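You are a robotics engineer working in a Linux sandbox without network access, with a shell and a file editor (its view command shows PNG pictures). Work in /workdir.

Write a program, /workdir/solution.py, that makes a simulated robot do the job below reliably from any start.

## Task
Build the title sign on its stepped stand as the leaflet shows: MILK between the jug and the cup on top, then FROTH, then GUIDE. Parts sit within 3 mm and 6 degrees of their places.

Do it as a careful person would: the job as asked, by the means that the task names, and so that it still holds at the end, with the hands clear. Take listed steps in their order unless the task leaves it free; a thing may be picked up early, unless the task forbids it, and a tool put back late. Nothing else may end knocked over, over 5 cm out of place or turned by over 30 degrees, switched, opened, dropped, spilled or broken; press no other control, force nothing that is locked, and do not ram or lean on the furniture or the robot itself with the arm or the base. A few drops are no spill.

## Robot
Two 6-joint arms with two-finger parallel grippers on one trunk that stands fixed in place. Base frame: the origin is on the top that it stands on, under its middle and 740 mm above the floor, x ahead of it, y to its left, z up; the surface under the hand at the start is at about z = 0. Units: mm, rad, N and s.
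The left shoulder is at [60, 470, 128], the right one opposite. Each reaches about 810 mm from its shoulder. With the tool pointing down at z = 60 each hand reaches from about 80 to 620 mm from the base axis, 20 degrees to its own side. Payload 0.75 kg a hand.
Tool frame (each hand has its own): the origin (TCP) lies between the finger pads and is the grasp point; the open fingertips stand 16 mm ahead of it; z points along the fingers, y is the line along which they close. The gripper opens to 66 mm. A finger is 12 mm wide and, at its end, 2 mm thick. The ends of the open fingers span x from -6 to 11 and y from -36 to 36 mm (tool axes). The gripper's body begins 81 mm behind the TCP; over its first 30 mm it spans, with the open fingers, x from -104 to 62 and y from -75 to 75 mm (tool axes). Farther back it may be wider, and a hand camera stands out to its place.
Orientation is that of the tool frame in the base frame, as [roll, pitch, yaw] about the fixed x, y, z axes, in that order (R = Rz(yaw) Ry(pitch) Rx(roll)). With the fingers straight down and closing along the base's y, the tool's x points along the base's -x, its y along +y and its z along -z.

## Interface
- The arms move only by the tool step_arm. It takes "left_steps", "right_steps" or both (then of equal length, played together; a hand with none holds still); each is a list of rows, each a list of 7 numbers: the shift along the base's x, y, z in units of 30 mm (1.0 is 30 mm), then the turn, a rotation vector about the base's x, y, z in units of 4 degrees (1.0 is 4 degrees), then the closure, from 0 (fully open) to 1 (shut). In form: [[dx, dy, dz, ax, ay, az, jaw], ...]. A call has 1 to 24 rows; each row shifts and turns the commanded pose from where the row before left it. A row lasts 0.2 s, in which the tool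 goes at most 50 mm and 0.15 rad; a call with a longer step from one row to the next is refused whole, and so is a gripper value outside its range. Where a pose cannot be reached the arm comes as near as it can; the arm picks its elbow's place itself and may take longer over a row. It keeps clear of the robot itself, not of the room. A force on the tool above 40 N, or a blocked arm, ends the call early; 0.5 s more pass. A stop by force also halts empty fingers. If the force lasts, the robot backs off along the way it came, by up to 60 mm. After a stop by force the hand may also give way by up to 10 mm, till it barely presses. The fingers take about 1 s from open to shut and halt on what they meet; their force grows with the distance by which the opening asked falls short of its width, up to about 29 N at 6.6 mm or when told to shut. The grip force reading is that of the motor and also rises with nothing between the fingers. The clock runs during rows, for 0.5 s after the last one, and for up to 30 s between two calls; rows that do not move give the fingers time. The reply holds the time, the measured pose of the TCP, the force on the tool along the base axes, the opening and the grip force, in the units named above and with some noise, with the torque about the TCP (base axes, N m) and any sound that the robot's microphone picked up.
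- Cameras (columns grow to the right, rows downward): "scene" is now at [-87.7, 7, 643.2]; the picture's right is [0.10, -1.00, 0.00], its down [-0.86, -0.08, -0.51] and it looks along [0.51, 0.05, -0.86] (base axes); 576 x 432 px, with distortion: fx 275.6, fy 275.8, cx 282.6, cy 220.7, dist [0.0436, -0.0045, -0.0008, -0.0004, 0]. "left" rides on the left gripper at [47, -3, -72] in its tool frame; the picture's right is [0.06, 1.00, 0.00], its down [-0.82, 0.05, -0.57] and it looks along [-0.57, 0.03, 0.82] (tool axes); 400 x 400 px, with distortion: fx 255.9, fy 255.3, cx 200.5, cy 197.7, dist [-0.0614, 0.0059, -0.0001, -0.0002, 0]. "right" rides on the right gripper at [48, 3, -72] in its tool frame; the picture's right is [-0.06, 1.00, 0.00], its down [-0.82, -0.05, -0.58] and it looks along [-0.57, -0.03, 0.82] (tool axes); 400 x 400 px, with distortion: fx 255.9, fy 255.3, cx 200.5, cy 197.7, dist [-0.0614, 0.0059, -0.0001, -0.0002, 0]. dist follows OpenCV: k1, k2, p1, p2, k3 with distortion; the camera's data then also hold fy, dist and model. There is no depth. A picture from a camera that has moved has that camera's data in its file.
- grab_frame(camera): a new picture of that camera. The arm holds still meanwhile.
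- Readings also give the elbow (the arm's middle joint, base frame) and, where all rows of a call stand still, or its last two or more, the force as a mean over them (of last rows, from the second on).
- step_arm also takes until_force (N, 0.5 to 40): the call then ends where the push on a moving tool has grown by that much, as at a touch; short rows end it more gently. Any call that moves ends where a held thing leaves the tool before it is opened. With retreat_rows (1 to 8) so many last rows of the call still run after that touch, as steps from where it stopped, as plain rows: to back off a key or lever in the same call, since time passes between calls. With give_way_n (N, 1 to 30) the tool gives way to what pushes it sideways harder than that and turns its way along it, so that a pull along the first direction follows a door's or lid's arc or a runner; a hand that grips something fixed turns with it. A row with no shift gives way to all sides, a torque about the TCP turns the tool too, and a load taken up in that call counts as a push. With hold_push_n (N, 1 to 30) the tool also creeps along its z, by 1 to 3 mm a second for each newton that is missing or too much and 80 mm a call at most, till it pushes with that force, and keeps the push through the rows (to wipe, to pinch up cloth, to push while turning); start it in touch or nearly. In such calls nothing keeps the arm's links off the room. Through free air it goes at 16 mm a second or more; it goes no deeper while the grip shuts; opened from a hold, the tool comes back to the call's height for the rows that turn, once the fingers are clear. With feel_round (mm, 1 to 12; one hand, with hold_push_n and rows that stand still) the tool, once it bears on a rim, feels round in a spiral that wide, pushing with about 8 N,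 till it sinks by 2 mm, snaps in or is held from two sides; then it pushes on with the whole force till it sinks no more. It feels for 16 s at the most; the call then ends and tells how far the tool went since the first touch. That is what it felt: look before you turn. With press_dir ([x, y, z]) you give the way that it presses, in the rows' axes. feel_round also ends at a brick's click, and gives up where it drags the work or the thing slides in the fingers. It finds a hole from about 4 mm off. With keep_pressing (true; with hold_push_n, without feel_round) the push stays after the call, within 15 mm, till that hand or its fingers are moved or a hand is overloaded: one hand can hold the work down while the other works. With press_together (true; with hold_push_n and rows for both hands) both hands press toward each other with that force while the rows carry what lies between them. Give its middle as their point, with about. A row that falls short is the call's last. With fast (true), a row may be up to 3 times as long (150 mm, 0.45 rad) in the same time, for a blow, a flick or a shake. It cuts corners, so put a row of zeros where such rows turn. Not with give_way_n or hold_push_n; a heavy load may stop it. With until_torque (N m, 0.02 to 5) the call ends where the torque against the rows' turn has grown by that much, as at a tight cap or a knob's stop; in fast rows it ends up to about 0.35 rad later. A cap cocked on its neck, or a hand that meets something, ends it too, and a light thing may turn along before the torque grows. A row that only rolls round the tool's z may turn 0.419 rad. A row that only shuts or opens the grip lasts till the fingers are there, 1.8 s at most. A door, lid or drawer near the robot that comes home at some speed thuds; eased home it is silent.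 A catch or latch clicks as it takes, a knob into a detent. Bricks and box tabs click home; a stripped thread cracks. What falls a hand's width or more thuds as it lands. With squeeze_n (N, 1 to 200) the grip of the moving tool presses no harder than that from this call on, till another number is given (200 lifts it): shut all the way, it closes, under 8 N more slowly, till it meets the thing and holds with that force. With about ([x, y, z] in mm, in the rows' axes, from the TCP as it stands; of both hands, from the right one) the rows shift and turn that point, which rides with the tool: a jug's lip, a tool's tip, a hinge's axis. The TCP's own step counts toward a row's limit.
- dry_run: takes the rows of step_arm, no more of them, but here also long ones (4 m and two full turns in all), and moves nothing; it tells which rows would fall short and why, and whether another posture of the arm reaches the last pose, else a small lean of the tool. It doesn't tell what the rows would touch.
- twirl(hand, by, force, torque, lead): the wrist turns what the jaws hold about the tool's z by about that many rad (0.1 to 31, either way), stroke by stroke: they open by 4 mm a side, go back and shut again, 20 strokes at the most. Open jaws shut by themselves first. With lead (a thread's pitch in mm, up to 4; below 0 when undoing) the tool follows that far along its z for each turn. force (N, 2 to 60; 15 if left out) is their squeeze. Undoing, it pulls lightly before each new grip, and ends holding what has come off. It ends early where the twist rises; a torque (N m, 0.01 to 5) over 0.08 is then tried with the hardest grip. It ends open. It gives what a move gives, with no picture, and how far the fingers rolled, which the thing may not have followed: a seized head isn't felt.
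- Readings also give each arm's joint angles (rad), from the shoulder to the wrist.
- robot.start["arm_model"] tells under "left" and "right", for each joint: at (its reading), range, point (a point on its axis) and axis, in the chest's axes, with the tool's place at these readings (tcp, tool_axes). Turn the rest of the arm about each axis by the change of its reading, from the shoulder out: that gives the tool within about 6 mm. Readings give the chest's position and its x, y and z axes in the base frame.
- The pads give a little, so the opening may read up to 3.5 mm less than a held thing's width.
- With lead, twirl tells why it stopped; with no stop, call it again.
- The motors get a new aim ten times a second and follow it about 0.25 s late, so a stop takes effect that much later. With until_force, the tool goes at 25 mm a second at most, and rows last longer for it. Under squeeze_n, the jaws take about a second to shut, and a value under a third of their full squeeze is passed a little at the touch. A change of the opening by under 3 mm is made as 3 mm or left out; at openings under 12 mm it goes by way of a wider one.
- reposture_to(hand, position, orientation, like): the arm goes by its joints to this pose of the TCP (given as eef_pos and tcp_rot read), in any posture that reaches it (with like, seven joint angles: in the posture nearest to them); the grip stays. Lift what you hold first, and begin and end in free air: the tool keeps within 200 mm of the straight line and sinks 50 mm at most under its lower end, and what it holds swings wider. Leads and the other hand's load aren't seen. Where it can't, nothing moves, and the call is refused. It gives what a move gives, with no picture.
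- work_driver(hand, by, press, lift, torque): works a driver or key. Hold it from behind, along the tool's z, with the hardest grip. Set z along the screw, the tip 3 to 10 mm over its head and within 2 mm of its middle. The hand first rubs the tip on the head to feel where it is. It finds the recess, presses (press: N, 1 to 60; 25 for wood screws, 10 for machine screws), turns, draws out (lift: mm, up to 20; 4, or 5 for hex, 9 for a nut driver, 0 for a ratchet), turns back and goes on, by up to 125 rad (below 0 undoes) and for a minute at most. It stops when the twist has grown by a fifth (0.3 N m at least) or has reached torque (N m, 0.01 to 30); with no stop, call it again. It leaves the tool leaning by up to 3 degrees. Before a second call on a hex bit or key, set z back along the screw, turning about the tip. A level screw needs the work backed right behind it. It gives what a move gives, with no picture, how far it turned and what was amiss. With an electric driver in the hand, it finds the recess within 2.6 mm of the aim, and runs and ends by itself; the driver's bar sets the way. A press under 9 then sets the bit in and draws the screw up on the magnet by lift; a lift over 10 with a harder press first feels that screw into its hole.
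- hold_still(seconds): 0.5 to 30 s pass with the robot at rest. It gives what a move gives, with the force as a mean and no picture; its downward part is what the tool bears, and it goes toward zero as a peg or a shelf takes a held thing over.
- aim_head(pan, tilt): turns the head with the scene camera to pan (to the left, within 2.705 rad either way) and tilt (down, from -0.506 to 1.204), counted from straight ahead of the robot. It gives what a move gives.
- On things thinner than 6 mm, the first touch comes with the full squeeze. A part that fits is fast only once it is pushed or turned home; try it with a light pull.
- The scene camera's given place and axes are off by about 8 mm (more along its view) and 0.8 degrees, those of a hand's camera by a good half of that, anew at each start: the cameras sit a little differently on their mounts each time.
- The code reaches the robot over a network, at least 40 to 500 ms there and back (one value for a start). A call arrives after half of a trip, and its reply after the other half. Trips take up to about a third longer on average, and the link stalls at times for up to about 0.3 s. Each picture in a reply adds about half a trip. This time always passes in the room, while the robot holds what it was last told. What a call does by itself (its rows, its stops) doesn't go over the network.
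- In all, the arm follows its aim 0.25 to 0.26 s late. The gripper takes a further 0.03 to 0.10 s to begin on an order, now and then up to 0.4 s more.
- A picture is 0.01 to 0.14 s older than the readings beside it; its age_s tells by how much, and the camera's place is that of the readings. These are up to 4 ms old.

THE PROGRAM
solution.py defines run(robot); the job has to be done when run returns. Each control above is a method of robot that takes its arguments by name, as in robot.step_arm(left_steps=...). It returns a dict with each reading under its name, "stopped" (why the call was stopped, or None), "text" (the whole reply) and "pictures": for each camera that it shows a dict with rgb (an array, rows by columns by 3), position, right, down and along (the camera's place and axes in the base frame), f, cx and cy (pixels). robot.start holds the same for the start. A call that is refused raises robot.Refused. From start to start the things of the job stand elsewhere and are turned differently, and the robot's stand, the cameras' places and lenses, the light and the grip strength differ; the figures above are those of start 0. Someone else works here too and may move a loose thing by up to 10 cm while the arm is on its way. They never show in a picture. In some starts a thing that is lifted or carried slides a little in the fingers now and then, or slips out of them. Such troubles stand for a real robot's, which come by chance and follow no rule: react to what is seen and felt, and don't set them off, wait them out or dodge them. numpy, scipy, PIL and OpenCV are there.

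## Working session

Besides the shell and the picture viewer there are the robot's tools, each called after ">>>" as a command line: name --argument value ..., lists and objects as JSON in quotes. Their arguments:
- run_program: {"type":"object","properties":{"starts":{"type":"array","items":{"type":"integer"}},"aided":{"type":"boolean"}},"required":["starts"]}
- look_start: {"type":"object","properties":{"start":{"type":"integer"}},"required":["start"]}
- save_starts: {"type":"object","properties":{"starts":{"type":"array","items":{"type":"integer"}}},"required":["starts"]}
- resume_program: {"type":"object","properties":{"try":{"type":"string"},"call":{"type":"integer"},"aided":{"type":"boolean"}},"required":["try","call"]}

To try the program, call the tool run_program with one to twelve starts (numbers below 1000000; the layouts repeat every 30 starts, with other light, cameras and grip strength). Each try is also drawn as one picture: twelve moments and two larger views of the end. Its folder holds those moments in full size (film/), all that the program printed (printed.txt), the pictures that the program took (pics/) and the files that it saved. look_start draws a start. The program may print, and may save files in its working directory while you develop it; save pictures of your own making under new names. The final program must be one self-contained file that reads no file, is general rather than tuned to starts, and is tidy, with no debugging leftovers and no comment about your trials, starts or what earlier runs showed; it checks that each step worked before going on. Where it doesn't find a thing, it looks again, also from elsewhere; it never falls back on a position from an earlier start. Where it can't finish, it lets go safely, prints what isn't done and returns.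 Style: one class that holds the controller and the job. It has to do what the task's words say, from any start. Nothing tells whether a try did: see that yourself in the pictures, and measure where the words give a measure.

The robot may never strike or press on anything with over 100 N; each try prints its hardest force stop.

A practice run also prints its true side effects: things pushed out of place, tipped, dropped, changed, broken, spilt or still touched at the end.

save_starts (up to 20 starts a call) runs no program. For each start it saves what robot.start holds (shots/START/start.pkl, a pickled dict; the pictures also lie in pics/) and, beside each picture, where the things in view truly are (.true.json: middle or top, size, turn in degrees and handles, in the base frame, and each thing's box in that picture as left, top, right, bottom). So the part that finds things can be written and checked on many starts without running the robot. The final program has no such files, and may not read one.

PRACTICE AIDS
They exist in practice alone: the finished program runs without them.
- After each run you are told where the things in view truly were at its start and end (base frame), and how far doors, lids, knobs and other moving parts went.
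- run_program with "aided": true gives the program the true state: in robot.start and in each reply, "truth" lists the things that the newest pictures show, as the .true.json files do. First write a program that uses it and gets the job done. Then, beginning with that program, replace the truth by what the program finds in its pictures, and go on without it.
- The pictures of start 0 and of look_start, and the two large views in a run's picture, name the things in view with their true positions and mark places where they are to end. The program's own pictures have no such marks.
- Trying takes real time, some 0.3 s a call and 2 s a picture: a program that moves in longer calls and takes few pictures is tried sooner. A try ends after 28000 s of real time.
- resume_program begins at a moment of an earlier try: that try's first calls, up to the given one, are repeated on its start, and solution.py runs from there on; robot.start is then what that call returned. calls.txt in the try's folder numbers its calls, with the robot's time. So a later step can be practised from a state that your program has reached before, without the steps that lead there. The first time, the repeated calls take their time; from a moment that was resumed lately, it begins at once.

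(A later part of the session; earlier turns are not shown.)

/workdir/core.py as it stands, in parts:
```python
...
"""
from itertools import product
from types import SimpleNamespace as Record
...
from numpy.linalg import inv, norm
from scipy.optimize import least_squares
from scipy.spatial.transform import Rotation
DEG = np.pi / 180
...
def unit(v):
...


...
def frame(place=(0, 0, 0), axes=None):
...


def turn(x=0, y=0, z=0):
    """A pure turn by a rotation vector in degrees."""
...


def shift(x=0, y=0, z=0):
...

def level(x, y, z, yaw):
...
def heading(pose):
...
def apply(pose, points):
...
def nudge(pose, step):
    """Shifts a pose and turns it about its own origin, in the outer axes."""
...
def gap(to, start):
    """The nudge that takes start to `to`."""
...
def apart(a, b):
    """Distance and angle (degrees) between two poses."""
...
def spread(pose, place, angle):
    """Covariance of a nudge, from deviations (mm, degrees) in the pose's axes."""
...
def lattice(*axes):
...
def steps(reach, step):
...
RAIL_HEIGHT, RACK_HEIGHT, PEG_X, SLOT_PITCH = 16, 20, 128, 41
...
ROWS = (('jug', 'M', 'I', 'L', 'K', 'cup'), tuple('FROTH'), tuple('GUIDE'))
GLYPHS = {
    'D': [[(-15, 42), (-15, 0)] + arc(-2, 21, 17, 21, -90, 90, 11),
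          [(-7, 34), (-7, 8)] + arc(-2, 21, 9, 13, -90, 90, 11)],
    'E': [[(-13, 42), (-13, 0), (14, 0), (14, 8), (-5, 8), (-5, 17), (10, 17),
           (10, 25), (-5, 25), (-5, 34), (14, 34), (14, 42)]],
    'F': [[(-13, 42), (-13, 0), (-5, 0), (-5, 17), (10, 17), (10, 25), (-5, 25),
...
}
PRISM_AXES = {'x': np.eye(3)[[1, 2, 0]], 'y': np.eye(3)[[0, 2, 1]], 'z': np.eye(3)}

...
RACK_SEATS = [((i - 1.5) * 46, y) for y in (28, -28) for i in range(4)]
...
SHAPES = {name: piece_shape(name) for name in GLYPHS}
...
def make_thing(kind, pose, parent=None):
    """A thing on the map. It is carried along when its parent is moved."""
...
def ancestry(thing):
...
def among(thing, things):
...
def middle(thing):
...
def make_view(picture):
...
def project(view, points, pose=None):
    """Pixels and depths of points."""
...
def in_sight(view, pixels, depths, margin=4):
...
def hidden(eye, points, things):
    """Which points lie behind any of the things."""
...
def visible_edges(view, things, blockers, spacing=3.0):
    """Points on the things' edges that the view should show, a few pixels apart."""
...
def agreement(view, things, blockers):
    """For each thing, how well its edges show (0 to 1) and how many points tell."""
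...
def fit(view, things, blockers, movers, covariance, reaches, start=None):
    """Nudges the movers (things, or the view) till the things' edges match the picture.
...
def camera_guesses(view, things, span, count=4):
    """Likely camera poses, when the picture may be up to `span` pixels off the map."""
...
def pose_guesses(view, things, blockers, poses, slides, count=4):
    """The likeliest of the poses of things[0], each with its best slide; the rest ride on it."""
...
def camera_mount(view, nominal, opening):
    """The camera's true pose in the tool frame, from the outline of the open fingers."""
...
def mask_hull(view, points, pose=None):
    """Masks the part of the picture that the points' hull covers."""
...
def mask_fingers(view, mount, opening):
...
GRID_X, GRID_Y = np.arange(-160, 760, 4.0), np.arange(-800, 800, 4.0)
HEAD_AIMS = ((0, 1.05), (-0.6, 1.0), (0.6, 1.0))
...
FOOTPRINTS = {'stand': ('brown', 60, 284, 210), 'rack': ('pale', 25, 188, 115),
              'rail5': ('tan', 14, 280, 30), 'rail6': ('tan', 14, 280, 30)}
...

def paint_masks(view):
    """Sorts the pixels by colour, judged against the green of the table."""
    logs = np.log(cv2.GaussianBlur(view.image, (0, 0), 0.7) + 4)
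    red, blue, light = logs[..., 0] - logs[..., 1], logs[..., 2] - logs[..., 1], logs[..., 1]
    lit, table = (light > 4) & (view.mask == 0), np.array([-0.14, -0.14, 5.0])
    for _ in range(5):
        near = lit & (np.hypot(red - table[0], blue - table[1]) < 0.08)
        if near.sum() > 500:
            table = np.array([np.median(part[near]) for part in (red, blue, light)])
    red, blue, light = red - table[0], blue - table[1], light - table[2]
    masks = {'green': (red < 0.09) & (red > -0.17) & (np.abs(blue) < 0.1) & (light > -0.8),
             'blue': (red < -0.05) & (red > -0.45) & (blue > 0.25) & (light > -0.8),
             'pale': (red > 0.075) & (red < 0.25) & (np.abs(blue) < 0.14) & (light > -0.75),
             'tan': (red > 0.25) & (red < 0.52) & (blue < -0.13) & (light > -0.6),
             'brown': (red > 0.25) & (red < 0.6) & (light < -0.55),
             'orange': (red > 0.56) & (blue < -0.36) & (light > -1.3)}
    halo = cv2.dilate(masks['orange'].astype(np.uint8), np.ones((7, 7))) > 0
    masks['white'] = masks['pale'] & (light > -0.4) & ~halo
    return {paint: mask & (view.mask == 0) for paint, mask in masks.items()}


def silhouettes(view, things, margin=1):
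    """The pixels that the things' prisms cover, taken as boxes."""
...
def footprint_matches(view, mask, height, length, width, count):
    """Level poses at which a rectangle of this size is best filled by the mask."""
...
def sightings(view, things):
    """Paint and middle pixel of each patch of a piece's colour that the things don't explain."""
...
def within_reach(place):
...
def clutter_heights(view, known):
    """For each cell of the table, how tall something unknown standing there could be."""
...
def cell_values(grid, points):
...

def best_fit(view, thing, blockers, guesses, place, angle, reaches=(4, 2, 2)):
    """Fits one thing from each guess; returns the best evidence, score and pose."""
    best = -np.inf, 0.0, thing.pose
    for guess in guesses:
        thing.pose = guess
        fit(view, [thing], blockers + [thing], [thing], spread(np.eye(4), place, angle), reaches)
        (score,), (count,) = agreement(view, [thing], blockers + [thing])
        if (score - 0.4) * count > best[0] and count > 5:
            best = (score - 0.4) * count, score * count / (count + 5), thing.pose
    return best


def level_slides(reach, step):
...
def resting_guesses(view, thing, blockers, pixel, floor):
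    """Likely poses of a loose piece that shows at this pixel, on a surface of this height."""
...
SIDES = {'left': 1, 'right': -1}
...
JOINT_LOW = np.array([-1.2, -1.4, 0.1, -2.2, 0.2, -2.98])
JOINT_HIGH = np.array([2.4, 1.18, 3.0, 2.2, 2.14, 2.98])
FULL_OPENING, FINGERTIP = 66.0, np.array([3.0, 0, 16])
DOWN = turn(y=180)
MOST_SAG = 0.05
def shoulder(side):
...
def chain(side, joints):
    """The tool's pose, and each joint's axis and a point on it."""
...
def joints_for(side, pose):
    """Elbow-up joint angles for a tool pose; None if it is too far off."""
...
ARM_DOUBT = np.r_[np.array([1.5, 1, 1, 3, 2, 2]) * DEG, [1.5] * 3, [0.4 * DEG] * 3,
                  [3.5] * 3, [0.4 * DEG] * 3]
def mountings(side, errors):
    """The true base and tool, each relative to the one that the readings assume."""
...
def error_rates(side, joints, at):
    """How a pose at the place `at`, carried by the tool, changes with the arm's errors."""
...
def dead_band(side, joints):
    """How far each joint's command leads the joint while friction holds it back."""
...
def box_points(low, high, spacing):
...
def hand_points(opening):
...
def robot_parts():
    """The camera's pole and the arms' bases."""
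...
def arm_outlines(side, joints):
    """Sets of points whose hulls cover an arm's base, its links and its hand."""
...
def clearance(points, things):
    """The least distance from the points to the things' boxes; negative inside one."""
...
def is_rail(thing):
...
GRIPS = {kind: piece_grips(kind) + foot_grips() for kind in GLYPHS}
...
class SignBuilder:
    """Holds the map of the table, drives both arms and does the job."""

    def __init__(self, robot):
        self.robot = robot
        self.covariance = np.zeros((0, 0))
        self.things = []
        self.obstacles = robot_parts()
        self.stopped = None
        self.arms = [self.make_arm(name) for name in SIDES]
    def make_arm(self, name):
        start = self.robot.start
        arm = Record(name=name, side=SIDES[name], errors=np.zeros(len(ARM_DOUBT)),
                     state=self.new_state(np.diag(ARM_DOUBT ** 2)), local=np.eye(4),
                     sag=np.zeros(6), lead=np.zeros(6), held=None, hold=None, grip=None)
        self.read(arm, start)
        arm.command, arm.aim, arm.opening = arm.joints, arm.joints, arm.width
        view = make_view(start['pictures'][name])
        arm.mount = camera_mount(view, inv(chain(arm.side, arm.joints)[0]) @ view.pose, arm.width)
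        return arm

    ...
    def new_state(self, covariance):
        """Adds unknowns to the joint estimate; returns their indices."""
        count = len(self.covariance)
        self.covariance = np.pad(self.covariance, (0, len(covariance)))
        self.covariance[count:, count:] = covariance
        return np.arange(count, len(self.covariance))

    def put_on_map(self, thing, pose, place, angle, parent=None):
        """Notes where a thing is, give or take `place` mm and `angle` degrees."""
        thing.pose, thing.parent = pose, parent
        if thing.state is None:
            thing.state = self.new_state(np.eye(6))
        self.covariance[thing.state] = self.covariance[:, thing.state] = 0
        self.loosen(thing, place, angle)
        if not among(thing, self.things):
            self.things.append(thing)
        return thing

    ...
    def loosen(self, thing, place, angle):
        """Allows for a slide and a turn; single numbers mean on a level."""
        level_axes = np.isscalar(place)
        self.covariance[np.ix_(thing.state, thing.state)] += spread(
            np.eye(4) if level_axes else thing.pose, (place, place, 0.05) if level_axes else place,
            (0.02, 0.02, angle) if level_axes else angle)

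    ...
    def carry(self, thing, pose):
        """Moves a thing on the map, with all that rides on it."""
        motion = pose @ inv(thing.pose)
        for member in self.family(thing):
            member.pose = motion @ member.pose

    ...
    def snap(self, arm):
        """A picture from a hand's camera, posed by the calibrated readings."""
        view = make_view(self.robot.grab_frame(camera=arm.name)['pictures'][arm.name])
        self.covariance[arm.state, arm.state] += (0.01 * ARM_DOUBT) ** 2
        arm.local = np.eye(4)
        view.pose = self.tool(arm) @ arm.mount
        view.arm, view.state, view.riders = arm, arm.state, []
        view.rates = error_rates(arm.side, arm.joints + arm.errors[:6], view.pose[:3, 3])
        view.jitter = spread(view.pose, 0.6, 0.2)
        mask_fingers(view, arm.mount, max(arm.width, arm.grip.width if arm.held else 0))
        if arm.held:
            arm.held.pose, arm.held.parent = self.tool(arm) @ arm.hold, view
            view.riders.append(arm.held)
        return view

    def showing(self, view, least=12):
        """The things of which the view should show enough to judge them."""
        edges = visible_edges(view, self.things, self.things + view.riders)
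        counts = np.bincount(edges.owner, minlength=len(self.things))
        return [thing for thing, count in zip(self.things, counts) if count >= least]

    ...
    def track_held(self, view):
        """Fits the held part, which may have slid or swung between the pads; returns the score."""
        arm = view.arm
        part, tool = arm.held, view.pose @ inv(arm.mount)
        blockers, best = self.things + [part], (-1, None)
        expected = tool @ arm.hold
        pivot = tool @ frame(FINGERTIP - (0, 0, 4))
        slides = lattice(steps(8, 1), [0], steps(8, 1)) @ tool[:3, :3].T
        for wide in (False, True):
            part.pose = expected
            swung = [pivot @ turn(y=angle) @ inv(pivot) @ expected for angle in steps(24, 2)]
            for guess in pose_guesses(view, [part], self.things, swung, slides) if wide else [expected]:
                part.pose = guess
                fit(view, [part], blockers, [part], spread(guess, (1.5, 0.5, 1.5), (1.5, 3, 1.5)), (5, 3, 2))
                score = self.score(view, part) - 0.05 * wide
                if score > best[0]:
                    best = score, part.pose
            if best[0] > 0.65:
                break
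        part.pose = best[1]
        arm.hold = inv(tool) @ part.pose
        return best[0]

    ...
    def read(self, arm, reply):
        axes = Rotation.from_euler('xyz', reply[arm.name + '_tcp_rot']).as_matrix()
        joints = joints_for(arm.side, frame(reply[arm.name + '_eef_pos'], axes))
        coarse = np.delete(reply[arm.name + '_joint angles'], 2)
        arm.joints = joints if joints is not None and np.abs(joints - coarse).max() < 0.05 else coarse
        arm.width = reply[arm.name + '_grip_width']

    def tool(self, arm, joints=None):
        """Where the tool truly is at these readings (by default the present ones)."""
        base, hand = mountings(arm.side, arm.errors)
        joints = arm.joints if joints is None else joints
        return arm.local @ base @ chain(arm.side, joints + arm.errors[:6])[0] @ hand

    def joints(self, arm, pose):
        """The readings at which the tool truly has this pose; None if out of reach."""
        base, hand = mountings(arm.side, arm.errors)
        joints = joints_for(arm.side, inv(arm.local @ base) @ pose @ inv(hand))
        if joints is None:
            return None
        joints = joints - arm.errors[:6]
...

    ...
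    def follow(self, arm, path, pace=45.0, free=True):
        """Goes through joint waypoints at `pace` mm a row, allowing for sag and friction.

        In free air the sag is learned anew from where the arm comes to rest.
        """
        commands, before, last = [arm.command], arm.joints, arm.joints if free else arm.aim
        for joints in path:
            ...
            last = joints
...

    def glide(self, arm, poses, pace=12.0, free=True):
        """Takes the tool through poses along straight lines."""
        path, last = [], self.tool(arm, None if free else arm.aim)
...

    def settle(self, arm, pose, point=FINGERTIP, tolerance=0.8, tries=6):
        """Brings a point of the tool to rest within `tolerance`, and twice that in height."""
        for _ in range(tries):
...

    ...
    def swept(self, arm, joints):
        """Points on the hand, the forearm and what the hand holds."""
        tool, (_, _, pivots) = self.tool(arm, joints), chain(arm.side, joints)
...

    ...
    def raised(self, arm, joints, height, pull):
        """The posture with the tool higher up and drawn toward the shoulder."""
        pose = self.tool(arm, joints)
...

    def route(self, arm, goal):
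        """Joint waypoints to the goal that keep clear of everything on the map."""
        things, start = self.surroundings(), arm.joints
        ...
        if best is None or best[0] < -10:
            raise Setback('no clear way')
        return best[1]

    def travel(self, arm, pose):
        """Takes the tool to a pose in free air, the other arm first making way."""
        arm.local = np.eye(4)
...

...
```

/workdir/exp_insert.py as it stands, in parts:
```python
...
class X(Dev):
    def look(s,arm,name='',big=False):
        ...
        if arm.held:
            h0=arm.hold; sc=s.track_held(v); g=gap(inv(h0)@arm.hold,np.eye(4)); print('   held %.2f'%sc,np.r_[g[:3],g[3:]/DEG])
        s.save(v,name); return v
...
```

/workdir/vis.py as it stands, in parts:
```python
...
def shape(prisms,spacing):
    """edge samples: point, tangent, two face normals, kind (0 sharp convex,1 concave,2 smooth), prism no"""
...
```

```bash
cd /workdir && cat > src/g_core.py <<'E'
# A step that could not be done as planned; the job looks again and goes on.
Setback = RuntimeError
SEEN = 0.5


class SignBuilder:
    """Holds the map of the table, drives both arms and does the job."""

    def __init__(self, robot):
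        self.robot = robot
        self.covariance = np.zeros((0, 0))
        self.things = []
        self.obstacles = robot_parts()
        self.clutter = np.zeros((len(GRID_X), len(GRID_Y)))
        self.placed = {}
        self.arms = [self.make_arm(name) for name in SIDES]
        self.head = Record(errors=np.zeros(6), state=self.new_state(spread(np.eye(4), (6, 6, 10), 0.7)))

    def make_arm(self, name):
        start = self.robot.start
        arm = Record(name=name, side=SIDES[name], errors=np.zeros(len(ARM_DOUBT)),
                     state=self.new_state(np.diag(ARM_DOUBT ** 2)), local=np.eye(4), sag=np.zeros(6),
                     lead=np.zeros(6), held=None, hold=None, grip=None, parked=False)
        self.read(arm, start)
        arm.command, arm.aim, arm.opening = arm.joints, arm.joints, arm.width
        view = make_view(start['pictures'][name])
        arm.mount = camera_mount(view, inv(chain(arm.side, arm.joints)[0]) @ view.pose, arm.width)
        return arm

    # ------------------------------------------------------------ the map

    def new_state(self, covariance):
        """Adds unknowns to the joint estimate; returns their indices."""
        count = len(self.covariance)
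        self.covariance = np.pad(self.covariance, (0, len(covariance)))
        self.covariance[count:, count:] = covariance
        return np.arange(count, len(self.covariance))

    def put_on_map(self, thing, pose, place, angle, parent=None):
        """Notes where a thing is, give or take `place` mm and `angle` degrees."""
        self.carry(thing, pose)
        thing.pose, thing.parent = pose, parent
        if thing.state is None:
            thing.state = self.new_state(np.eye(6))
        self.covariance[thing.state] = self.covariance[:, thing.state] = 0
        self.loosen(thing, place, angle)
        if not among(thing, self.things):
            self.things.append(thing)
        return thing

    def take_off_map(self, thing):
        gone = self.family(thing)
        self.things = [other for other in self.things if not among(other, gone)]
        self.placed = {seat: part for seat, part in self.placed.items() if not among(part, gone)}

    def loosen(self, thing, place, angle):
        """Allows for a slide and a turn; single numbers mean on a level."""
        level_axes = np.isscalar(place)
        self.covariance[np.ix_(thing.state, thing.state)] += spread(
            np.eye(4) if level_axes else thing.pose, (place, place, 0.05) if level_axes else place,
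            (0.02, 0.02, angle) if level_axes else angle)

    def family(self, thing):
        return [other for other in self.things if among(thing, ancestry(other))]

    def carry(self, thing, pose):
        """Moves a thing on the map, with all that rides on it."""
        motion = pose @ inv(thing.pose)
        for member in self.family(thing):
            member.pose = motion @ member.pose

    def all_of(self, *kinds):
        return [thing for thing in self.things if thing.kind in kinds]

    @property
    def stand(self):
        return self.all_of('stand')[0]

    def missing(self, kinds):
        """Those of the job's things of these kinds that are not on the map."""
        return [kind for kind in kinds for _ in range(INVENTORY[kind] - len(self.all_of(kind)))]

    def refine(self, view, things, lead=None, guesses=(), needed=0.4):
        """Fits things to a picture; if they match, updates the map and the calibration.

        Guesses for the pose of `lead` (a thing or the view) are tried as well.
        """
        movers = [view]
        for thing in things:
            movers += [link for link in ancestry(thing) if not among(link, movers)]
        links = np.zeros((6 * len(movers), len(self.covariance)))
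        links[:6, view.state] = view.rates
        for number, thing in enumerate(movers[1:], 1):
            links[6 * number:6 * number + 6, thing.state] = np.eye(6)
        prior = links @ self.covariance @ links.T
        prior[:6, :6] += view.jitter
        blockers = self.things + view.riders
        saved = [(item, item.pose) for item in [view] + blockers]

        def trial(subjects, reaches, start):
            nudges, posterior = fit(view, subjects, blockers, movers, prior, reaches, start)
            scores, counts = agreement(view, subjects, blockers)
            for item, pose in saved:
                item.pose = pose
            surprise = nudges @ np.linalg.solve(prior, nudges)
            return Record(nudges=nudges, posterior=posterior, scores=scores, surprise=surprise,
                          score=scores @ counts / (counts.sum() + 5),
                          evidence=(scores - 0.3) @ counts - surprise / 4)

        trials = [trial(things, reaches, None) for reaches in ((3, 2, 2), (8, 5, 3, 2))]
        for guess in guesses:
            start = np.concatenate([gap(guess, lead.pose) * (mover is lead) for mover in movers])
            trials.append(trial(things, (6, 4, 3, 2), start))
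        best = max(trials, key=lambda result: result.evidence)
        matching = [thing for thing, score in zip(things, best.scores) if score > 0.3]
        if 0 < len(matching) < len(things):
            best = trial(matching, (3, 2), best.nudges)
        if best.score < needed or best.surprise > 80 + 5 * len(movers):
            return False
        gain = self.covariance @ links.T @ inv(prior)
        self.covariance -= gain @ (prior - best.posterior) @ gain.T
        self.covariance = (self.covariance + self.covariance.T) / 2
        change = gain @ best.nudges
        for thing in sorted(self.things, key=lambda t: -len(list(ancestry(t)))):
            self.carry(thing, nudge(thing.pose, change[thing.state]))
        for body in self.arms + [self.head]:
            body.errors = body.errors + change[body.state]
        seen_from = nudge(view.pose, best.nudges[:6])
        for rider in view.riders:
            rider.pose = seen_from @ inv(view.pose) @ rider.pose
        view.pose = seen_from
        if view.arm is not None:
            view.arm.local = np.eye(4)
            view.arm.local = view.pose @ inv(self.tool(view.arm) @ view.arm.mount)
        return True

    # ------------------------------------------------------------ looking

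    def snap(self, arm):
        """A picture from a hand's camera, posed by the calibrated readings."""
        view = make_view(self.robot.grab_frame(camera=arm.name)['pictures'][arm.name])
        self.covariance[arm.state, arm.state] += (0.01 * ARM_DOUBT) ** 2
        arm.local = np.eye(4)
        view.pose = self.tool(arm) @ arm.mount
        view.arm, view.state, view.riders = arm, arm.state, []
        view.rates = error_rates(arm.side, arm.joints + arm.errors[:6], view.pose[:3, 3])
        view.jitter = spread(view.pose, 0.6, 0.2)
        mask_fingers(view, arm.mount, max(arm.width, arm.grip.width if arm.held else 0))
        if arm.held:
            arm.held.pose, arm.held.parent = self.tool(arm) @ arm.hold, view
            view.riders.append(arm.held)
        return view

    def head_view(self, pan, tilt):
        self.robot.aim_head(pan=pan, tilt=tilt)
        view = make_view(self.robot.grab_frame(camera='scene')['pictures']['scene'])
        view.pose = view.pose @ nudge(np.eye(4), self.head.errors)
        view.arm, view.state, view.riders = None, self.head.state, []
        view.rates, view.jitter = np.kron(np.eye(2), view.pose[:3, :3]), spread(view.pose, 1.5, 0.15)
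        for arm in self.arms:
            for outline in arm_outlines(arm.side, arm.joints):
                mask_hull(view, outline)
        self.absorb(view)
        return view

    def look(self, arm):
        """Takes a picture with a hand's camera and brings the map up to date."""
        view = self.snap(arm)
        self.absorb(view)
        if arm.held and self.track_held(view) < 0.35:
            raise Setback('the part in the hand cannot be made out')
        return view

    def absorb(self, view):
        things = self.showing(view)
        if things:
            doubt = view.rates @ self.covariance[np.ix_(view.state, view.state)] @ view.rates.T
            span = 3 * view.focal[0] * np.sqrt(np.trace(doubt[3:, 3:]) + np.trace(doubt[:3, :3]) / 250 ** 2)
            self.refine(view, things, view, camera_guesses(view, things, min(span, 40)) if span > 9 else ())

    def showing(self, view, least=12):
        """The things of which the view should show enough to judge them."""
        if not self.things:
            return []
        edges = visible_edges(view, self.things, self.things + view.riders)
        counts = np.bincount(edges.owner, minlength=len(self.things))
        return [thing for thing, count in zip(self.things, counts) if count >= least]

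    def score(self, view, thing):
        scores, counts = agreement(view, [thing], self.things + view.riders)
        return scores[0] * counts[0] / (counts[0] + 5)

    def confirm(self, view, thing):
        """Whether the view shows the thing where the map has it, or so near that it can be put right."""
        if self.score(view, thing) > SEEN + 0.1:
            return True
        root = list(ancestry(thing))[-1]
        family = [root] + [member for member in self.family(root) if member is not root]
        others = [other for other in self.things + view.riders if not among(other, family)]
        swing = min(15, 900 / root.shape.radius)
        poses = [root.pose @ frame(axes=root.pose[:3, :3].T) @ turn(z=yaw) @ frame(axes=root.pose[:3, :3])
                 for yaw in steps(swing, swing / 5)]
        self.loosen(root, 4, swing / 3)
        self.refine(view, self.showing(view) or [thing], root,
                    pose_guesses(view, family, others, poses, level_slides(12, 1)))
        return self.score(view, thing) > SEEN

    def track_held(self, view):
        """Fits the held part, which may have slid or swung between the pads; returns the score."""
        arm = view.arm
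        part, tool = arm.held, view.pose @ inv(arm.mount)
        expected, pivot = tool @ arm.hold, tool @ frame(FINGERTIP - (0, 0, 4))
        doubt = spread(tool, (1.5, 0.5, 1.5), (1.5, 3, 1.5))
        _, score, pose = best_fit(view, part, self.things, [expected], doubt, (5, 3, 2))
        if score < 0.65:
            swung = [pivot @ turn(y=angle) @ inv(pivot) @ expected for angle in steps(24, 2)]
            slides = lattice(steps(9, 1), [0], steps(9, 1)) @ tool[:3, :3].T
            guesses = pose_guesses(view, [part], self.things, swung, slides, 6)
            _, other_score, other = best_fit(view, part, self.things, guesses, doubt, (5, 3, 2))
            if other_score > score + 0.05:
                score, pose = other_score, other
        part.pose, arm.hold = pose, inv(tool) @ pose
        return score

    def vantage(self, target, distance=190, azimuth=None, slope=50, arms=None, either_side=False):
        """An arm and a tool pose from which its camera sees the target, as nearly as asked as can be."""
        options = []
        for arm, yaw, dip, range_ in product(arms or self.arms, range(-180, 180, 15), (42, 50, 60, 70, 82),
                                             (distance, distance + 60)):
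            eye = target - range_ * (turn(z=yaw) @ turn(y=dip))[:3, 0]
            pose = frame(eye) @ turn(z=yaw) @ turn(y=105 + dip) @ frame(-arm.mount[:3, 3])
            joints = self.joints(arm, pose)
            if joints is None or joints[2] < 0.6:
                continue
            period = 180 if either_side else 360
            off = 0 if azimuth is None else abs((yaw - azimuth + period / 2) % period - period / 2)
            cost = (off / 25) ** 2 + ((dip - slope) / 18) ** 2 + (range_ - distance) / 50
            options.append((cost + 0.4 * np.abs(joints - arm.joints).sum(), arm, pose, eye, joints))
        probes = target + lattice((-8, 8), (-8, 8), (-8, 10))
        options.sort(key=lambda option: option[0])
        for most_hidden in (0, 4, 8):
            for _, arm, pose, eye, joints in options:
                covers = [t for t in self.things if clearance(target[None], [t]) > 8]
                if hidden(eye, probes, covers).sum() <= most_hidden and self.room(arm, joints) > 25 \
                        and self.swept(arm, joints)[:, 2].min() > 85:
                    return arm, pose
        raise Setback('no place to look from')

    def look_at(self, target, *wishes, **more_wishes):
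        arm, pose = self.vantage(target, *wishes, **more_wishes)
        arm.opening = FULL_OPENING
        self.travel(arm, pose)
        return self.look(arm)

    # ------------------------------------------------------------ moving

    def read(self, arm, reply):
        axes = Rotation.from_euler('xyz', reply[arm.name + '_tcp_rot']).as_matrix()
        joints = joints_for(arm.side, frame(reply[arm.name + '_eef_pos'], axes))
        coarse = np.delete(reply[arm.name + '_joint angles'], 2)
        arm.joints = joints if joints is not None and np.abs(joints - coarse).max() < 0.05 else coarse
        arm.width = reply[arm.name + '_grip_width']

    def tool(self, arm, joints=None):
        """Where the tool truly is at these readings (by default the present ones)."""
        base, hand = mountings(arm.side, arm.errors)
        joints = arm.joints if joints is None else joints
        return arm.local @ base @ chain(arm.side, joints + arm.errors[:6])[0] @ hand

    def joints(self, arm, pose):
        """The readings at which the tool truly has this pose; None if out of reach."""
        base, hand = mountings(arm.side, arm.errors)
        joints = joints_for(arm.side, inv(arm.local @ base) @ pose @ inv(hand))
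        if joints is None:
            return None
        joints = joints - arm.errors[:6]
        return joints if ((joints > JOINT_LOW) & (joints < JOINT_HIGH)).all() else None

    def rows(self, arm, commands):
        poses = [chain(arm.side, joints)[0] for joints in [arm.command] + commands]
        closure = float(np.clip(1 - arm.opening / FULL_OPENING, 0, 1))
        return [(gap(b, a) / np.repeat((30, 4 * DEG), 3)).tolist() + [closure]
                for a, b in zip(poses, poses[1:])]

    def send(self, arm, commands):
        """Plays joint commands, one a row, and watches for stops and for a lost part."""
        arm.parked = False
        for first in range(0, len(commands), 24):
            batch = commands[first:first + 24]
            reply = self.robot.step_arm(**{arm.name + '_steps': self.rows(arm, batch)})
            arm.command = batch[-1]
            for each in self.arms:
                self.read(each, reply)
            if reply['stopped']:
                arm.command = arm.aim = arm.joints
            if arm.held and arm.width < arm.grip.width - 5:
                self.last_seen = apply(self.tool(arm) @ arm.hold, arm.held.shape.middle)
                arm.held = None
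                raise Setback('the part slipped out of the fingers')
            if reply['stopped']:
                raise Setback('the arm was stopped: ' + reply['stopped'])

    def follow(self, arm, path, pace=45.0, free=True):
        """Goes through joint waypoints at `pace` mm a row, allowing for sag and friction.

        In free air the sag is learned anew from where the arm comes to rest.
        """
        commands, before, last = [arm.command], arm.joints, arm.joints if free else arm.aim
        for joints in path:
            band, way = dead_band(arm.side, joints), joints - last
            arm.lead = np.where(np.abs(way) > 1.5e-3, np.sign(way), arm.lead)
            start, end = commands[-1], joints + arm.sag + band * arm.lead
            samples = [chain(arm.side, q)[0]
                       for q in np.linspace(start, end, 2 + int(np.abs(end - start).sum() * 3))]
            strides = np.max([apart(a, b) for a, b in zip(samples, samples[1:])], 0) * (len(samples) - 1)
            count = int(max(strides[0] / pace, strides[1] / (pace / 6))) + 1
            commands += list(np.linspace(start, end, count + 1)[1:])
            last = joints
        arm.aim = last
        self.send(arm, commands[1:] + [commands[-1]] * (pace > 20))
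        if free:
            lag = arm.command - arm.joints
            if np.abs(lag).max() > 3 * MOST_SAG:
                raise Setback('the arm fell short')
            moved = (np.abs(way) > 2e-3) & (np.abs(arm.joints - before) > 2e-3)
            sag = np.where(moved, lag - band * arm.lead, np.clip(arm.sag, lag - band, lag + band))
            arm.sag = sag.clip(-MOST_SAG, MOST_SAG)
            arm.lead = ((lag - arm.sag) / band).clip(-1, 1)

    def glide(self, arm, poses, pace=12.0, free=True):
        """Takes the tool through poses along straight lines."""
        path, last = [], self.tool(arm, None if free else arm.aim)
        for pose in poses:
            step = gap(pose, last)
            count = int(norm(step[:3]) / 25) + 1
            path += [self.joints(arm, nudge(last, step * (k + 1) / count)) for k in range(count)]
            last = pose
        if any(joints is None for joints in path):
            raise Setback('out of reach')
        self.follow(arm, path, pace, free)

    def settle(self, arm, pose, tolerance, point=FINGERTIP, tries=4):
        """Brings a point of the tool to rest within `tolerance`, and twice that in height."""
        for attempt in range(tries + 1):
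            miss = apply(self.tool(arm), point) - apply(pose, point)
            if attempt == tries or norm(miss * (1, 1, 0.5)) < tolerance and apart(self.tool(arm), pose)[1] < 1:
                return miss
            self.glide(arm, [pose])

    def set_jaws(self, arm, opening):
        arm.opening = opening
        self.send(arm, [arm.command])

    def swept(self, arm, joints):
        """Points on the hand, the forearm and what the hand holds."""
        tool, (_, _, pivots) = self.tool(arm, joints), chain(arm.side, joints)
        points = [apply(tool, hand_points(max(arm.width, arm.opening))),
                  np.linspace(pivots[2], pivots[4], 8) - (0, 0, 40)]
        if arm.held:
            points.append(apply(tool @ arm.hold, box_points(arm.held.shape.low, arm.held.shape.high, 12)))
        return np.vstack(points)

    def space(self, points, but=()):
        """How far the points keep from the table, its clutter and the things on the map."""
        things = [thing for thing in self.things + self.obstacles if not among(thing, but)]
        return min(clearance(points, things), (points[:, 2] - 0.7 * cell_values(self.clutter, points)).min())

    def room(self, arm, joints):
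        return self.space(self.swept(arm, joints))

    def raised(self, arm, joints, height, pull):
        """The posture with the tool higher up and drawn toward the shoulder."""
        pose = self.tool(arm, joints)
        inward = unit((shoulder(arm.side) - pose[:3, 3]) * (1, 1, 0))
        for extra in range(0, 150, 15):
            joints = self.joints(arm, frame(inward * (pull + extra) + (0, 0, height)) @ pose)
            if joints is not None and joints[2] > 0.55:
                return joints
        return None

    def route(self, arm, goal):
        """Joint waypoints to the goal that keep clear of everything on the map."""
        start, best = arm.joints, Record(lack=np.inf, danger=True)
        rooms = [self.room(arm, joints) for joints in (start, goal)]
        ends = [self.tool(arm, joints)[:3, 3] for joints in (start, goal)]
        hanging = ends[0][2] - self.swept(arm, start)[:, 2].min()
        floor = 80 + hanging if norm(ends[0] - ends[1]) > 100 else 0
        for pull, rise in product((0, 80, -60, 160), (0, 25, 50, 90, 140, 200)):
            top = max(ends[0][2], ends[1][2], floor) + rise
            path = [self.raised(arm, joints, top - end[2], pull) for joints, end in zip((start, goal), ends)]
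            if any(joints is None for joints in path):
                continue
            path, lack, danger = [start] + path + [goal], 0.0, False
            samples = [np.linspace(a, b, 2 + int(np.abs(b - a) @ (22, 20, 20, 10, 10, 6)))[1:]
                       for a, b in zip(path, path[1:])]
            for joints in np.vstack(samples):
                place, room = self.tool(arm, joints)[:3, 3], self.room(arm, joints)
                wanted = min([25] + [own - 3 + 0.25 * norm(place - end) for own, end in zip(rooms, ends)])
                lack, danger = max(lack, wanted - room), danger or room < min(wanted - 4, 8)
                if (danger, lack) > (best.danger, best.lack):
                    break
            if (danger, lack) < (best.danger, best.lack):
                best = Record(lack=lack, danger=danger, path=path[1:])
            if lack == 0:
                break
        if best.danger:
            raise Setback('no clear way')
        return best.path

    def travel(self, arm, pose, make_way=True):
        """Takes the tool to a pose in free air, the other arm first making way."""
        if make_way:
            self.park(*[other for other in self.arms if other is not arm])
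        arm.local = np.eye(4)
        goal = self.joints(arm, pose)
        if goal is None:
            raise Setback('out of reach')
        path = self.route(arm, goal)
        path = [b for a, b in zip([arm.joints] + path, path) if np.abs(b - a).max() > 0.01] or [goal]
        self.follow(arm, path)

    def park(self, *arms):
        for arm in arms:
            if not arm.parked:
                self.travel(arm, shift(230, 470 * arm.side, 300) @ DOWN, make_way=False)
                arm.parked = True

E
cat > src/h_survey.py <<'E'
    # ------------------------------------------------------------ surveying

    def locate(self, view, kind):
        """Looks for a stand, rack or rail in a head view; returns the best match and its score."""
        paint, *size = FOOTPRINTS[kind]
        mask = paint_masks(view)[paint] & ~silhouettes(view, self.things)
        doubt, best = spread(np.eye(4), (8, 8, 0.3), (0.05, 0.05, 3)), (0.0, None)
        for pose in footprint_matches(view, mask, *size, 12):
            if not within_reach(pose[:3, 3]):
                continue
            results = []
            for rival in ('rail5', 'rail6') if paint == 'tan' else (kind,):
                thing = make_thing(rival, pose)
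                guesses = pose_guesses(view, [thing], self.things, [pose @ turn(z=a) for a in steps(9, 1.5)],
                                       level_slides(40, 2.5), 3)
                results.append(best_fit(view, thing, self.things, guesses, doubt)[1:] + (rival,))
            score, pose, winner = max(results, key=lambda result: result[0])
            if winner == kind and score > best[0]:
                best = score, pose
            if best[0] > 0.6:
                break
        return best

    def locate_leaflet(self, view):
        leaflet = make_thing('leaflet', level(*self.stand.pose[:2, 3] + (140, 0), 0, -90))
        guesses = pose_guesses(view, [leaflet], self.things, [leaflet.pose @ turn(z=a) for a in steps(16, 2)],
                               level_slides(130, 5))
        return best_fit(view, leaflet, self.things, guesses, spread(np.eye(4), (10, 10, 3), (0.05, 0.05, 3)))[1:]

    def update_fixtures(self, view):
        """Adds the large things that a head view shows, and follows those that were moved."""
        for thing in self.showing(view, 60):
            if thing.kind in FOOTPRINTS and thing.parent is None and self.score(view, thing) < 0.33:
                everything = self.things
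                self.things = [t for t in everything if not among(thing, ancestry(t))]
                score, pose = self.locate(view, thing.kind)
                self.things = everything
                if score > SEEN:
                    pose = min((pose, pose @ turn(z=180)), key=lambda p: apart(p, thing.pose)[1])
                    self.put_on_map(thing, pose, 10, 3)
                    self.absorb(view)
                elif is_rail(thing):
                    self.take_off_map(thing)
        for kind in self.missing(('stand', 'leaflet', 'rail6', 'rail5', 'rack')):
            if kind != 'stand' and self.missing(['stand']):
                break
            score, pose = self.locate_leaflet(view) if kind == 'leaflet' else self.locate(view, kind)
            if score > SEEN:
                self.put_on_map(make_thing(kind, pose), pose, (25, 25, 2 if kind == 'leaflet' else 0.1),
                                (0.03, 0.03, 3))
                self.absorb(view)

    def head_survey(self, aims=HEAD_AIMS):
        """Looks over the table with the head, the arms out of the way."""
        self.park(*self.arms)
        views = []
        for aim in aims:
            views.append(self.head_view(*aim))
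            self.update_fixtures(views[-1])
        if self.missing(['stand']):
            raise Setback('the stand is not in sight')
        self.update_clutter(views)
        return views

    def update_clutter(self, views):
        heights = []
        for view in views:
            known = silhouettes(view, self.things, 5) | (view.mask > 0)
            heights.append(clutter_heights(view, known))
        self.clutter = np.max(heights, 0)
        self.clutter[norm(lattice(GRID_X, GRID_Y), axis=1).reshape(self.clutter.shape) < 70] = 0

    def calibrate(self, arm):
        """Looks at the stand from two sides, which tells how the arm's readings are off."""
        for aside in (-25, -80, -55):
            view = self.look_at(apply(self.stand.pose, (-50 * arm.side, -10, 60)), 250,
                                heading(self.stand.pose) + 90 + aside * arm.side, 55, [arm])
            if aside != -25 and self.score(view, self.stand) > SEEN:
                return
        raise Setback('the %s hand cannot make out the stand' % arm.name)

    def read_rack(self, rack, aside=0):
        """Tells which of the missing pieces stand in a rack's places."""
        view = self.look_at(middle(rack) + (0, 0, 25), 200, heading(rack.pose) + 90 + aside)
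        if not self.confirm(view, rack):
            return
        kinds = self.missing(GLYPHS)
        seats = [rack.pose @ shift(x, y, RACK_HEIGHT) for x, y in RACK_SEATS]
        seats = [seat for seat in seats if all(apart(seat, t.pose)[0] > 15 for t in self.things)]
        evidence, fits = np.zeros((len(seats), len(kinds))), {}
        for (i, seat), kind in product(enumerate(seats), set(kinds)):
            turns = (0,) if kind in SYMMETRIC else (0, 180)
            fits[i, kind] = best_fit(view, make_thing(kind, seat), self.things,
                                     [seat @ turn(z=yaw) for yaw in turns], spread(seat, *IN_RACK))
            evidence[i, [k == kind for k in kinds]] = max(fits[i, kind][0], 0)
        for i, k in zip(*linear_sum_assignment(evidence, maximize=True)):
            _, score, pose = fits[i, kinds[k]]
            if score > SEEN and evidence[i, k] > 0.85 * evidence[i].max():
                self.put_on_map(make_thing(kinds[k], pose), pose, *IN_RACK, rack)
        self.absorb(view)

    def identify(self, view, sighting):
        """The missing pieces and their poses that a patch of colour could be, the likeliest first."""
        found = []
        for kind in set(self.missing(PAINTED[sighting.paint])):
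            piece = make_thing(kind, np.eye(4))
            for guess in resting_guesses(view, piece, self.things, sighting.pixel, 0):
                found.append(best_fit(view, piece, self.things, [guess], LOOSE) + (kind,))
        return sorted(found, key=lambda result: -result[0])

    def inspect(self, lead):
        """Has a close look at a sighting, from two sides; maps the piece if it is one."""
        views, found, place, azimuth = [], [], lead.place, None
        for _ in range(2):
            views.append(self.look_at(place, 160, azimuth, either_side=True))
            near = [s for s in sightings(views[-1], self.things)
                    if s.paint == lead.paint and norm(s.place - place) < 90]
            if not near:
                break
            sighting = max(near, key=lambda s: s.merit - norm(s.place - place) / 60)
            found += self.identify(views[-1], sighting)[:5]
            if not found or found[0][1] < 0.35:
                break
            place, azimuth = apply(found[0][2], (0, 0, 20)), heading(found[0][2]) + 90
            sight = unit(place - views[-1].pose[:3, 3])
            if found[0][1] > 0.72 and abs(sight @ found[0][2][:3, 1]) > 0.45:
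                break
        best = Record(evidence=0)
        for _, _, pose, kind in found:
            results = [best_fit(view, make_thing(kind, pose), self.things, [pose], LOOSE) for view in views]
            evidence = sum(max(result[0], -10) for result in results)
            if evidence > best.evidence and max(result[1] for result in results) > SEEN + 0.05:
                best = Record(evidence=evidence, kind=kind, pose=max(results, key=lambda r: r[1])[2])
        if best.evidence:
            self.put_on_map(make_thing(best.kind, best.pose), best.pose, 3, 4)
            self.absorb(views[-1])
        return views

    def find_pieces(self, hints=()):
        """Maps the missing pieces: in the racks, where the head sees them, or behind things."""
        for aside in (0, 20):
            for rack in self.all_of('rack'):
                if len(self.missing(PAINTED['white'])) > aside / 20:
                    self.read_rack(rack, aside)
        views, leads, tried = self.head_survey(), list(hints), []
        unseen = np.array([p for p in lattice(GRID_X[::6], GRID_Y[::6], [25])
                           if within_reach(p) and abs(p[1]) < 560 and clearance(p[None], self.things) > 5])
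        unseen = unseen[cell_values(self.clutter, unseen) < 60]
        for _ in range(30):
            if not self.missing(GLYPHS):
                break
            for view in views:
                leads += sightings(view, self.things)
                in_view = in_sight(view, *project(view, unseen), 15)
                unseen = unseen[~in_view | hidden(view.pose[:3, 3], unseen, self.things)]
            leads = [lead for lead in leads if self.missing(PAINTED[lead.paint])
                     and all(norm(lead.place - old.place) > 35 or lead.paint != old.paint for old in tried)
                     and all(norm((lead.place - middle(t))[:2]) > 25 for t in self.all_of(*PAINTED[lead.paint]))]
            leads.sort(key=lambda lead: norm(lead.place - middle(self.stand)) / 500 - lead.merit)
            views = []
            try:
                if leads and (leads[0].merit - norm(leads[0].place - middle(self.stand)) / 500 > 0.7
                              or not len(unseen)):
                    tried.append(leads[0])
                    views = self.inspect(leads[0])
                elif len(unseen):
                    crowd = (norm(unseen[:, None] - unseen, axis=2) < 90).sum(1).clip(0, 12)
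                    spot = unseen[(norm(unseen - middle(self.stand), axis=1) - 15 * crowd).argmin()]
                    unseen = unseen[norm(unseen - spot, axis=1) > 30]
                    views = [self.look_at(spot, 230, slope=65)]
                else:
                    break
            except Setback as setback:
                print('While searching:', setback)
        if tried:
            self.head_survey()

E
python - <<'E'
p='src/d_find.py'; s=open(p).read()
s=s.replace("def best_fit(view, thing, blockers, guesses, place, angle, reaches=(4, 2, 2)):","def best_fit(view, thing, blockers, guesses, doubt, reaches=(4, 2, 2)):").replace("[thing], spread(np.eye(4), place, angle), reaches)","[thing], doubt, reaches)")
s=s.replace("\n\n\ndef paint_masks","""
LOOSE = spread(np.eye(4), (3, 3, 0.4), (0.5, 0.5, 5))
IN_RACK = (0.8, 0.7, 0.25), (0.4, 0.4, 2.5)


def paint_masks""",1)
open(p,'w').write(s)
p='src/b_shapes.py'; s=open(p).read()
s=s.replace("PRISM_AXES =","""SYMMETRIC = tuple('HIMOTU')
PAINTED = {'white': [kind for kind in GLYPHS if len(kind) == 1], 'orange': ['jug', 'cup']}
INVENTORY = Counter(sum(ROWS, ()), stand=1, leaflet=1, rack=2, rail5=2, rail6=1)
PRISM_AXES =""",1)
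open(p,'w').write(s)
p='src/a_geometry.py'; s=open(p).read()
s=s.replace("from itertools","from collections import Counter\nfrom itertools").replace("import least_squares","import least_squares, linear_sum_assignment")
open(p,'w').write(s)
E
cat > harness.py <<'E'
from core import *
exec(open('/workdir/devpart.py').read())
E
cat > devpart.py <<'E'

# ======================= development only
import os, json, pickle, time, io, sys, traceback
np.set_printoptions(precision=2,suppress=True,linewidth=220)
def draw(view,things,scale=2,blockers=None):
    im=cv2.resize(view.rgb[:,:,::-1].copy(),None,fx=scale,fy=scale,interpolation=cv2.INTER_CUBIC)
    if things:
        e=visible_edges(view,things,blockers or things)
        for p,o in zip(e.pixels,e.owner):
            cv2.circle(im,tuple(int(x) for x in np.round(((p+.5)*scale-.5)*4)),3,(255,0,255) if things[o].parent is view else (0,0,255),-1,cv2.LINE_AA,2)
    return np.ascontiguousarray(im[::-1,::-1]) if view.size[0]==400 else im
def grid(ims,cols,out='/workdir/tmp/a.png'):
    ims=list(ims)
    while len(ims)%cols: ims.append(ims[0]*0)
    cv2.imwrite(out,np.vstack([np.hstack(ims[i:i+cols]) for i in range(0,len(ims),cols)]))
class P(pickle.Pickler):
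    def persistent_id(s,o):
        if type(o) is Record:
            for k,v in SHAPES.items():
                if v is o: return ('shape',k)
            if hasattr(o,'facing'):
                for k,v in GRIPS.items():
                    for i,g in enumerate(v):
                        if g is o: return ('grip',k,i)
class U(pickle.Unpickler):
    def persistent_load(s,p): return SHAPES[p[1]] if p[0]=='shape' else GRIPS[p[1]][p[2]]
def fmt(T): return '(%.0f %.0f %.0f y%.0f t%.0f)'%(*T[:3,3],heading(T),np.arccos(np.clip(T[2,2],-1,1))/DEG)
def g6(a,b): g=gap(inv(b)@a,np.eye(4)); return np.r_[g[:3],g[3:]/DEG].round(1)
class Link:
    def __init__(s,robot): s.r=robot; s.start=robot.start; s.Refused=robot.Refused; s.calls=0; s.time=0
    def __getattr__(s,name):
        def call(**k):
            s.calls+=1; r=getattr(s.r,name)(**k); s.time=r.get('time',s.time)
            if r.get('stopped'): LOG('STOP call',s.calls,r['stopped'][:150])
            return r
        return call
def LOG(*a):
    with open('log.txt','a') as f: print(*a,file=f)
class Dev(SignBuilder):
    n=0; pending=None
    def dump(s,name,*extra):
        d={k:v for k,v in s.__dict__.items() if k not in('robot','pending')}; d['clutter']=s.clutter.astype(np.uint16)
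        keep=[(v,v.image,v.edge_maps) for v in list(extra)+[a.held.parent for a in s.arms if a.held and a.held.parent] if hasattr(v,'image')]
        for v,_,_ in keep: v.image=v.edge_maps=None
        with open(name+'.pkl','wb') as f: P(f).dump((d,extra))
        for v,a,b in keep: v.image=a; v.edge_maps=b
    @classmethod
    def load(c,path,robot=None):
        s=c.__new__(c); d,extra=U(open(path,'rb')).load(); s.__dict__.update(d); s.robot=robot; s.clutter=s.clutter.astype(float)
        for v in extra:
            if hasattr(v,'rgb'): v.image=v.rgb.astype(np.float32)
        return (s,*extra)
    def save(s,view,name=''):
        im=draw(view,s.things+view.riders); cv2.putText(im,'%d %s'%(view.n,name),(5,24),0,.8,(0,255,255),2)
        cv2.imwrite('d%03d.jpg'%view.n,im,[1,85])
    def snap(s,arm):
        v=super().snap(arm); v.n=s.n; s.n+=1; s.dump('v%03d'%v.n,v); return v
    def absorb(s,v):
        first=not hasattr(v,'p0')
        if not hasattr(v,'n'): v.n=s.n; s.n+=1; s.dump('v%03d'%v.n,v)
        if first: v.p0=v.pose
        super().absorb(v); th=s.showing(v); name=[f.name for f in traceback.extract_stack() if f.name not in('absorb','look','look_at','head_view')][-1]
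        if th:
            sc,c=agreement(v,th,s.things+v.riders)
            if first or v.arm: LOG('  view',v.n,v.arm.name[0] if v.arm else 'h',name,'c%d t%.0f'%(s.robot.calls,s.robot.time),'sc %.2f'%(sc@c/c.sum()),g6(v.pose,v.p0),'low:',*['%s %.2f/%d'%(t.kind,a,b) for t,a,b in zip(th,sc,c) if a<.5 and b>25])
        v.name=name; s.save(v,name)
    def track_held(s,v):
        h=v.arm.hold; sc=super().track_held(v); LOG('     held %.2f'%sc,g6(v.arm.hold,h)); s.save(v,getattr(v,'name','')); return sc
    def confirm(s,v,t):
        a=s.score(v,t); r=super().confirm(v,t); LOG('     confirm',t.kind,'%.2f -> %.2f'%(a,s.score(v,t))); s.save(v,'confirm '+t.kind); return r
    def identify(s,v,g):
        r=super().identify(v,g); LOG('     identify',*['%s %.0f %.2f %s;'%(k,e,sc,fmt(p)) for e,sc,p,k in r[:4]]); return r
    def inspect(s,lead):
        LOG(' inspect',lead.paint,lead.place.round(),'%.1f'%lead.merit); return super().inspect(lead)
    def put_on_map(s,t,pose,*a,**k):
        if t.state is None: LOG('     + %s %s'%(t.kind,fmt(pose)))
        return super().put_on_map(t,pose,*a,**k)
E
cat > build.sh <<'E'
#!/bin/bash
# core.py = the real program; solution.py = core + dev hooks + main ($1)
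cd /workdir && cat src/[a-z]_*.py > core.py
if [ -n "$1" ]; then cat core.py devpart.py $1 > solution.py; fi
E
cat > main_survey.py <<'E'
def run(robot):
    s=Dev(Link(robot))
    try:
        s.head_survey()
        for arm in s.arms: s.calibrate(arm)
        s.find_pieces(); s.dump('survey')
        print('missing',s.missing(INVENTORY),'t',s.robot.time,'views',s.n,'cpu',time.process_time())
        print(*[t.kind+fmt(t.pose) for t in s.things if t.kind in GLYPHS and t.parent is None])
        for r in s.all_of('rack'): print(''.join(next((t.kind for t in s.things if apart(t.pose,r.pose@shift(*q,20))[0]<9),'_') for q in RACK_SEATS))
    except Exception: LOG(traceback.format_exc()); print(traceback.format_exc()[-600:])
E
./build.sh main_survey.py; python -c "import solution"
```

```text
(no output)
```

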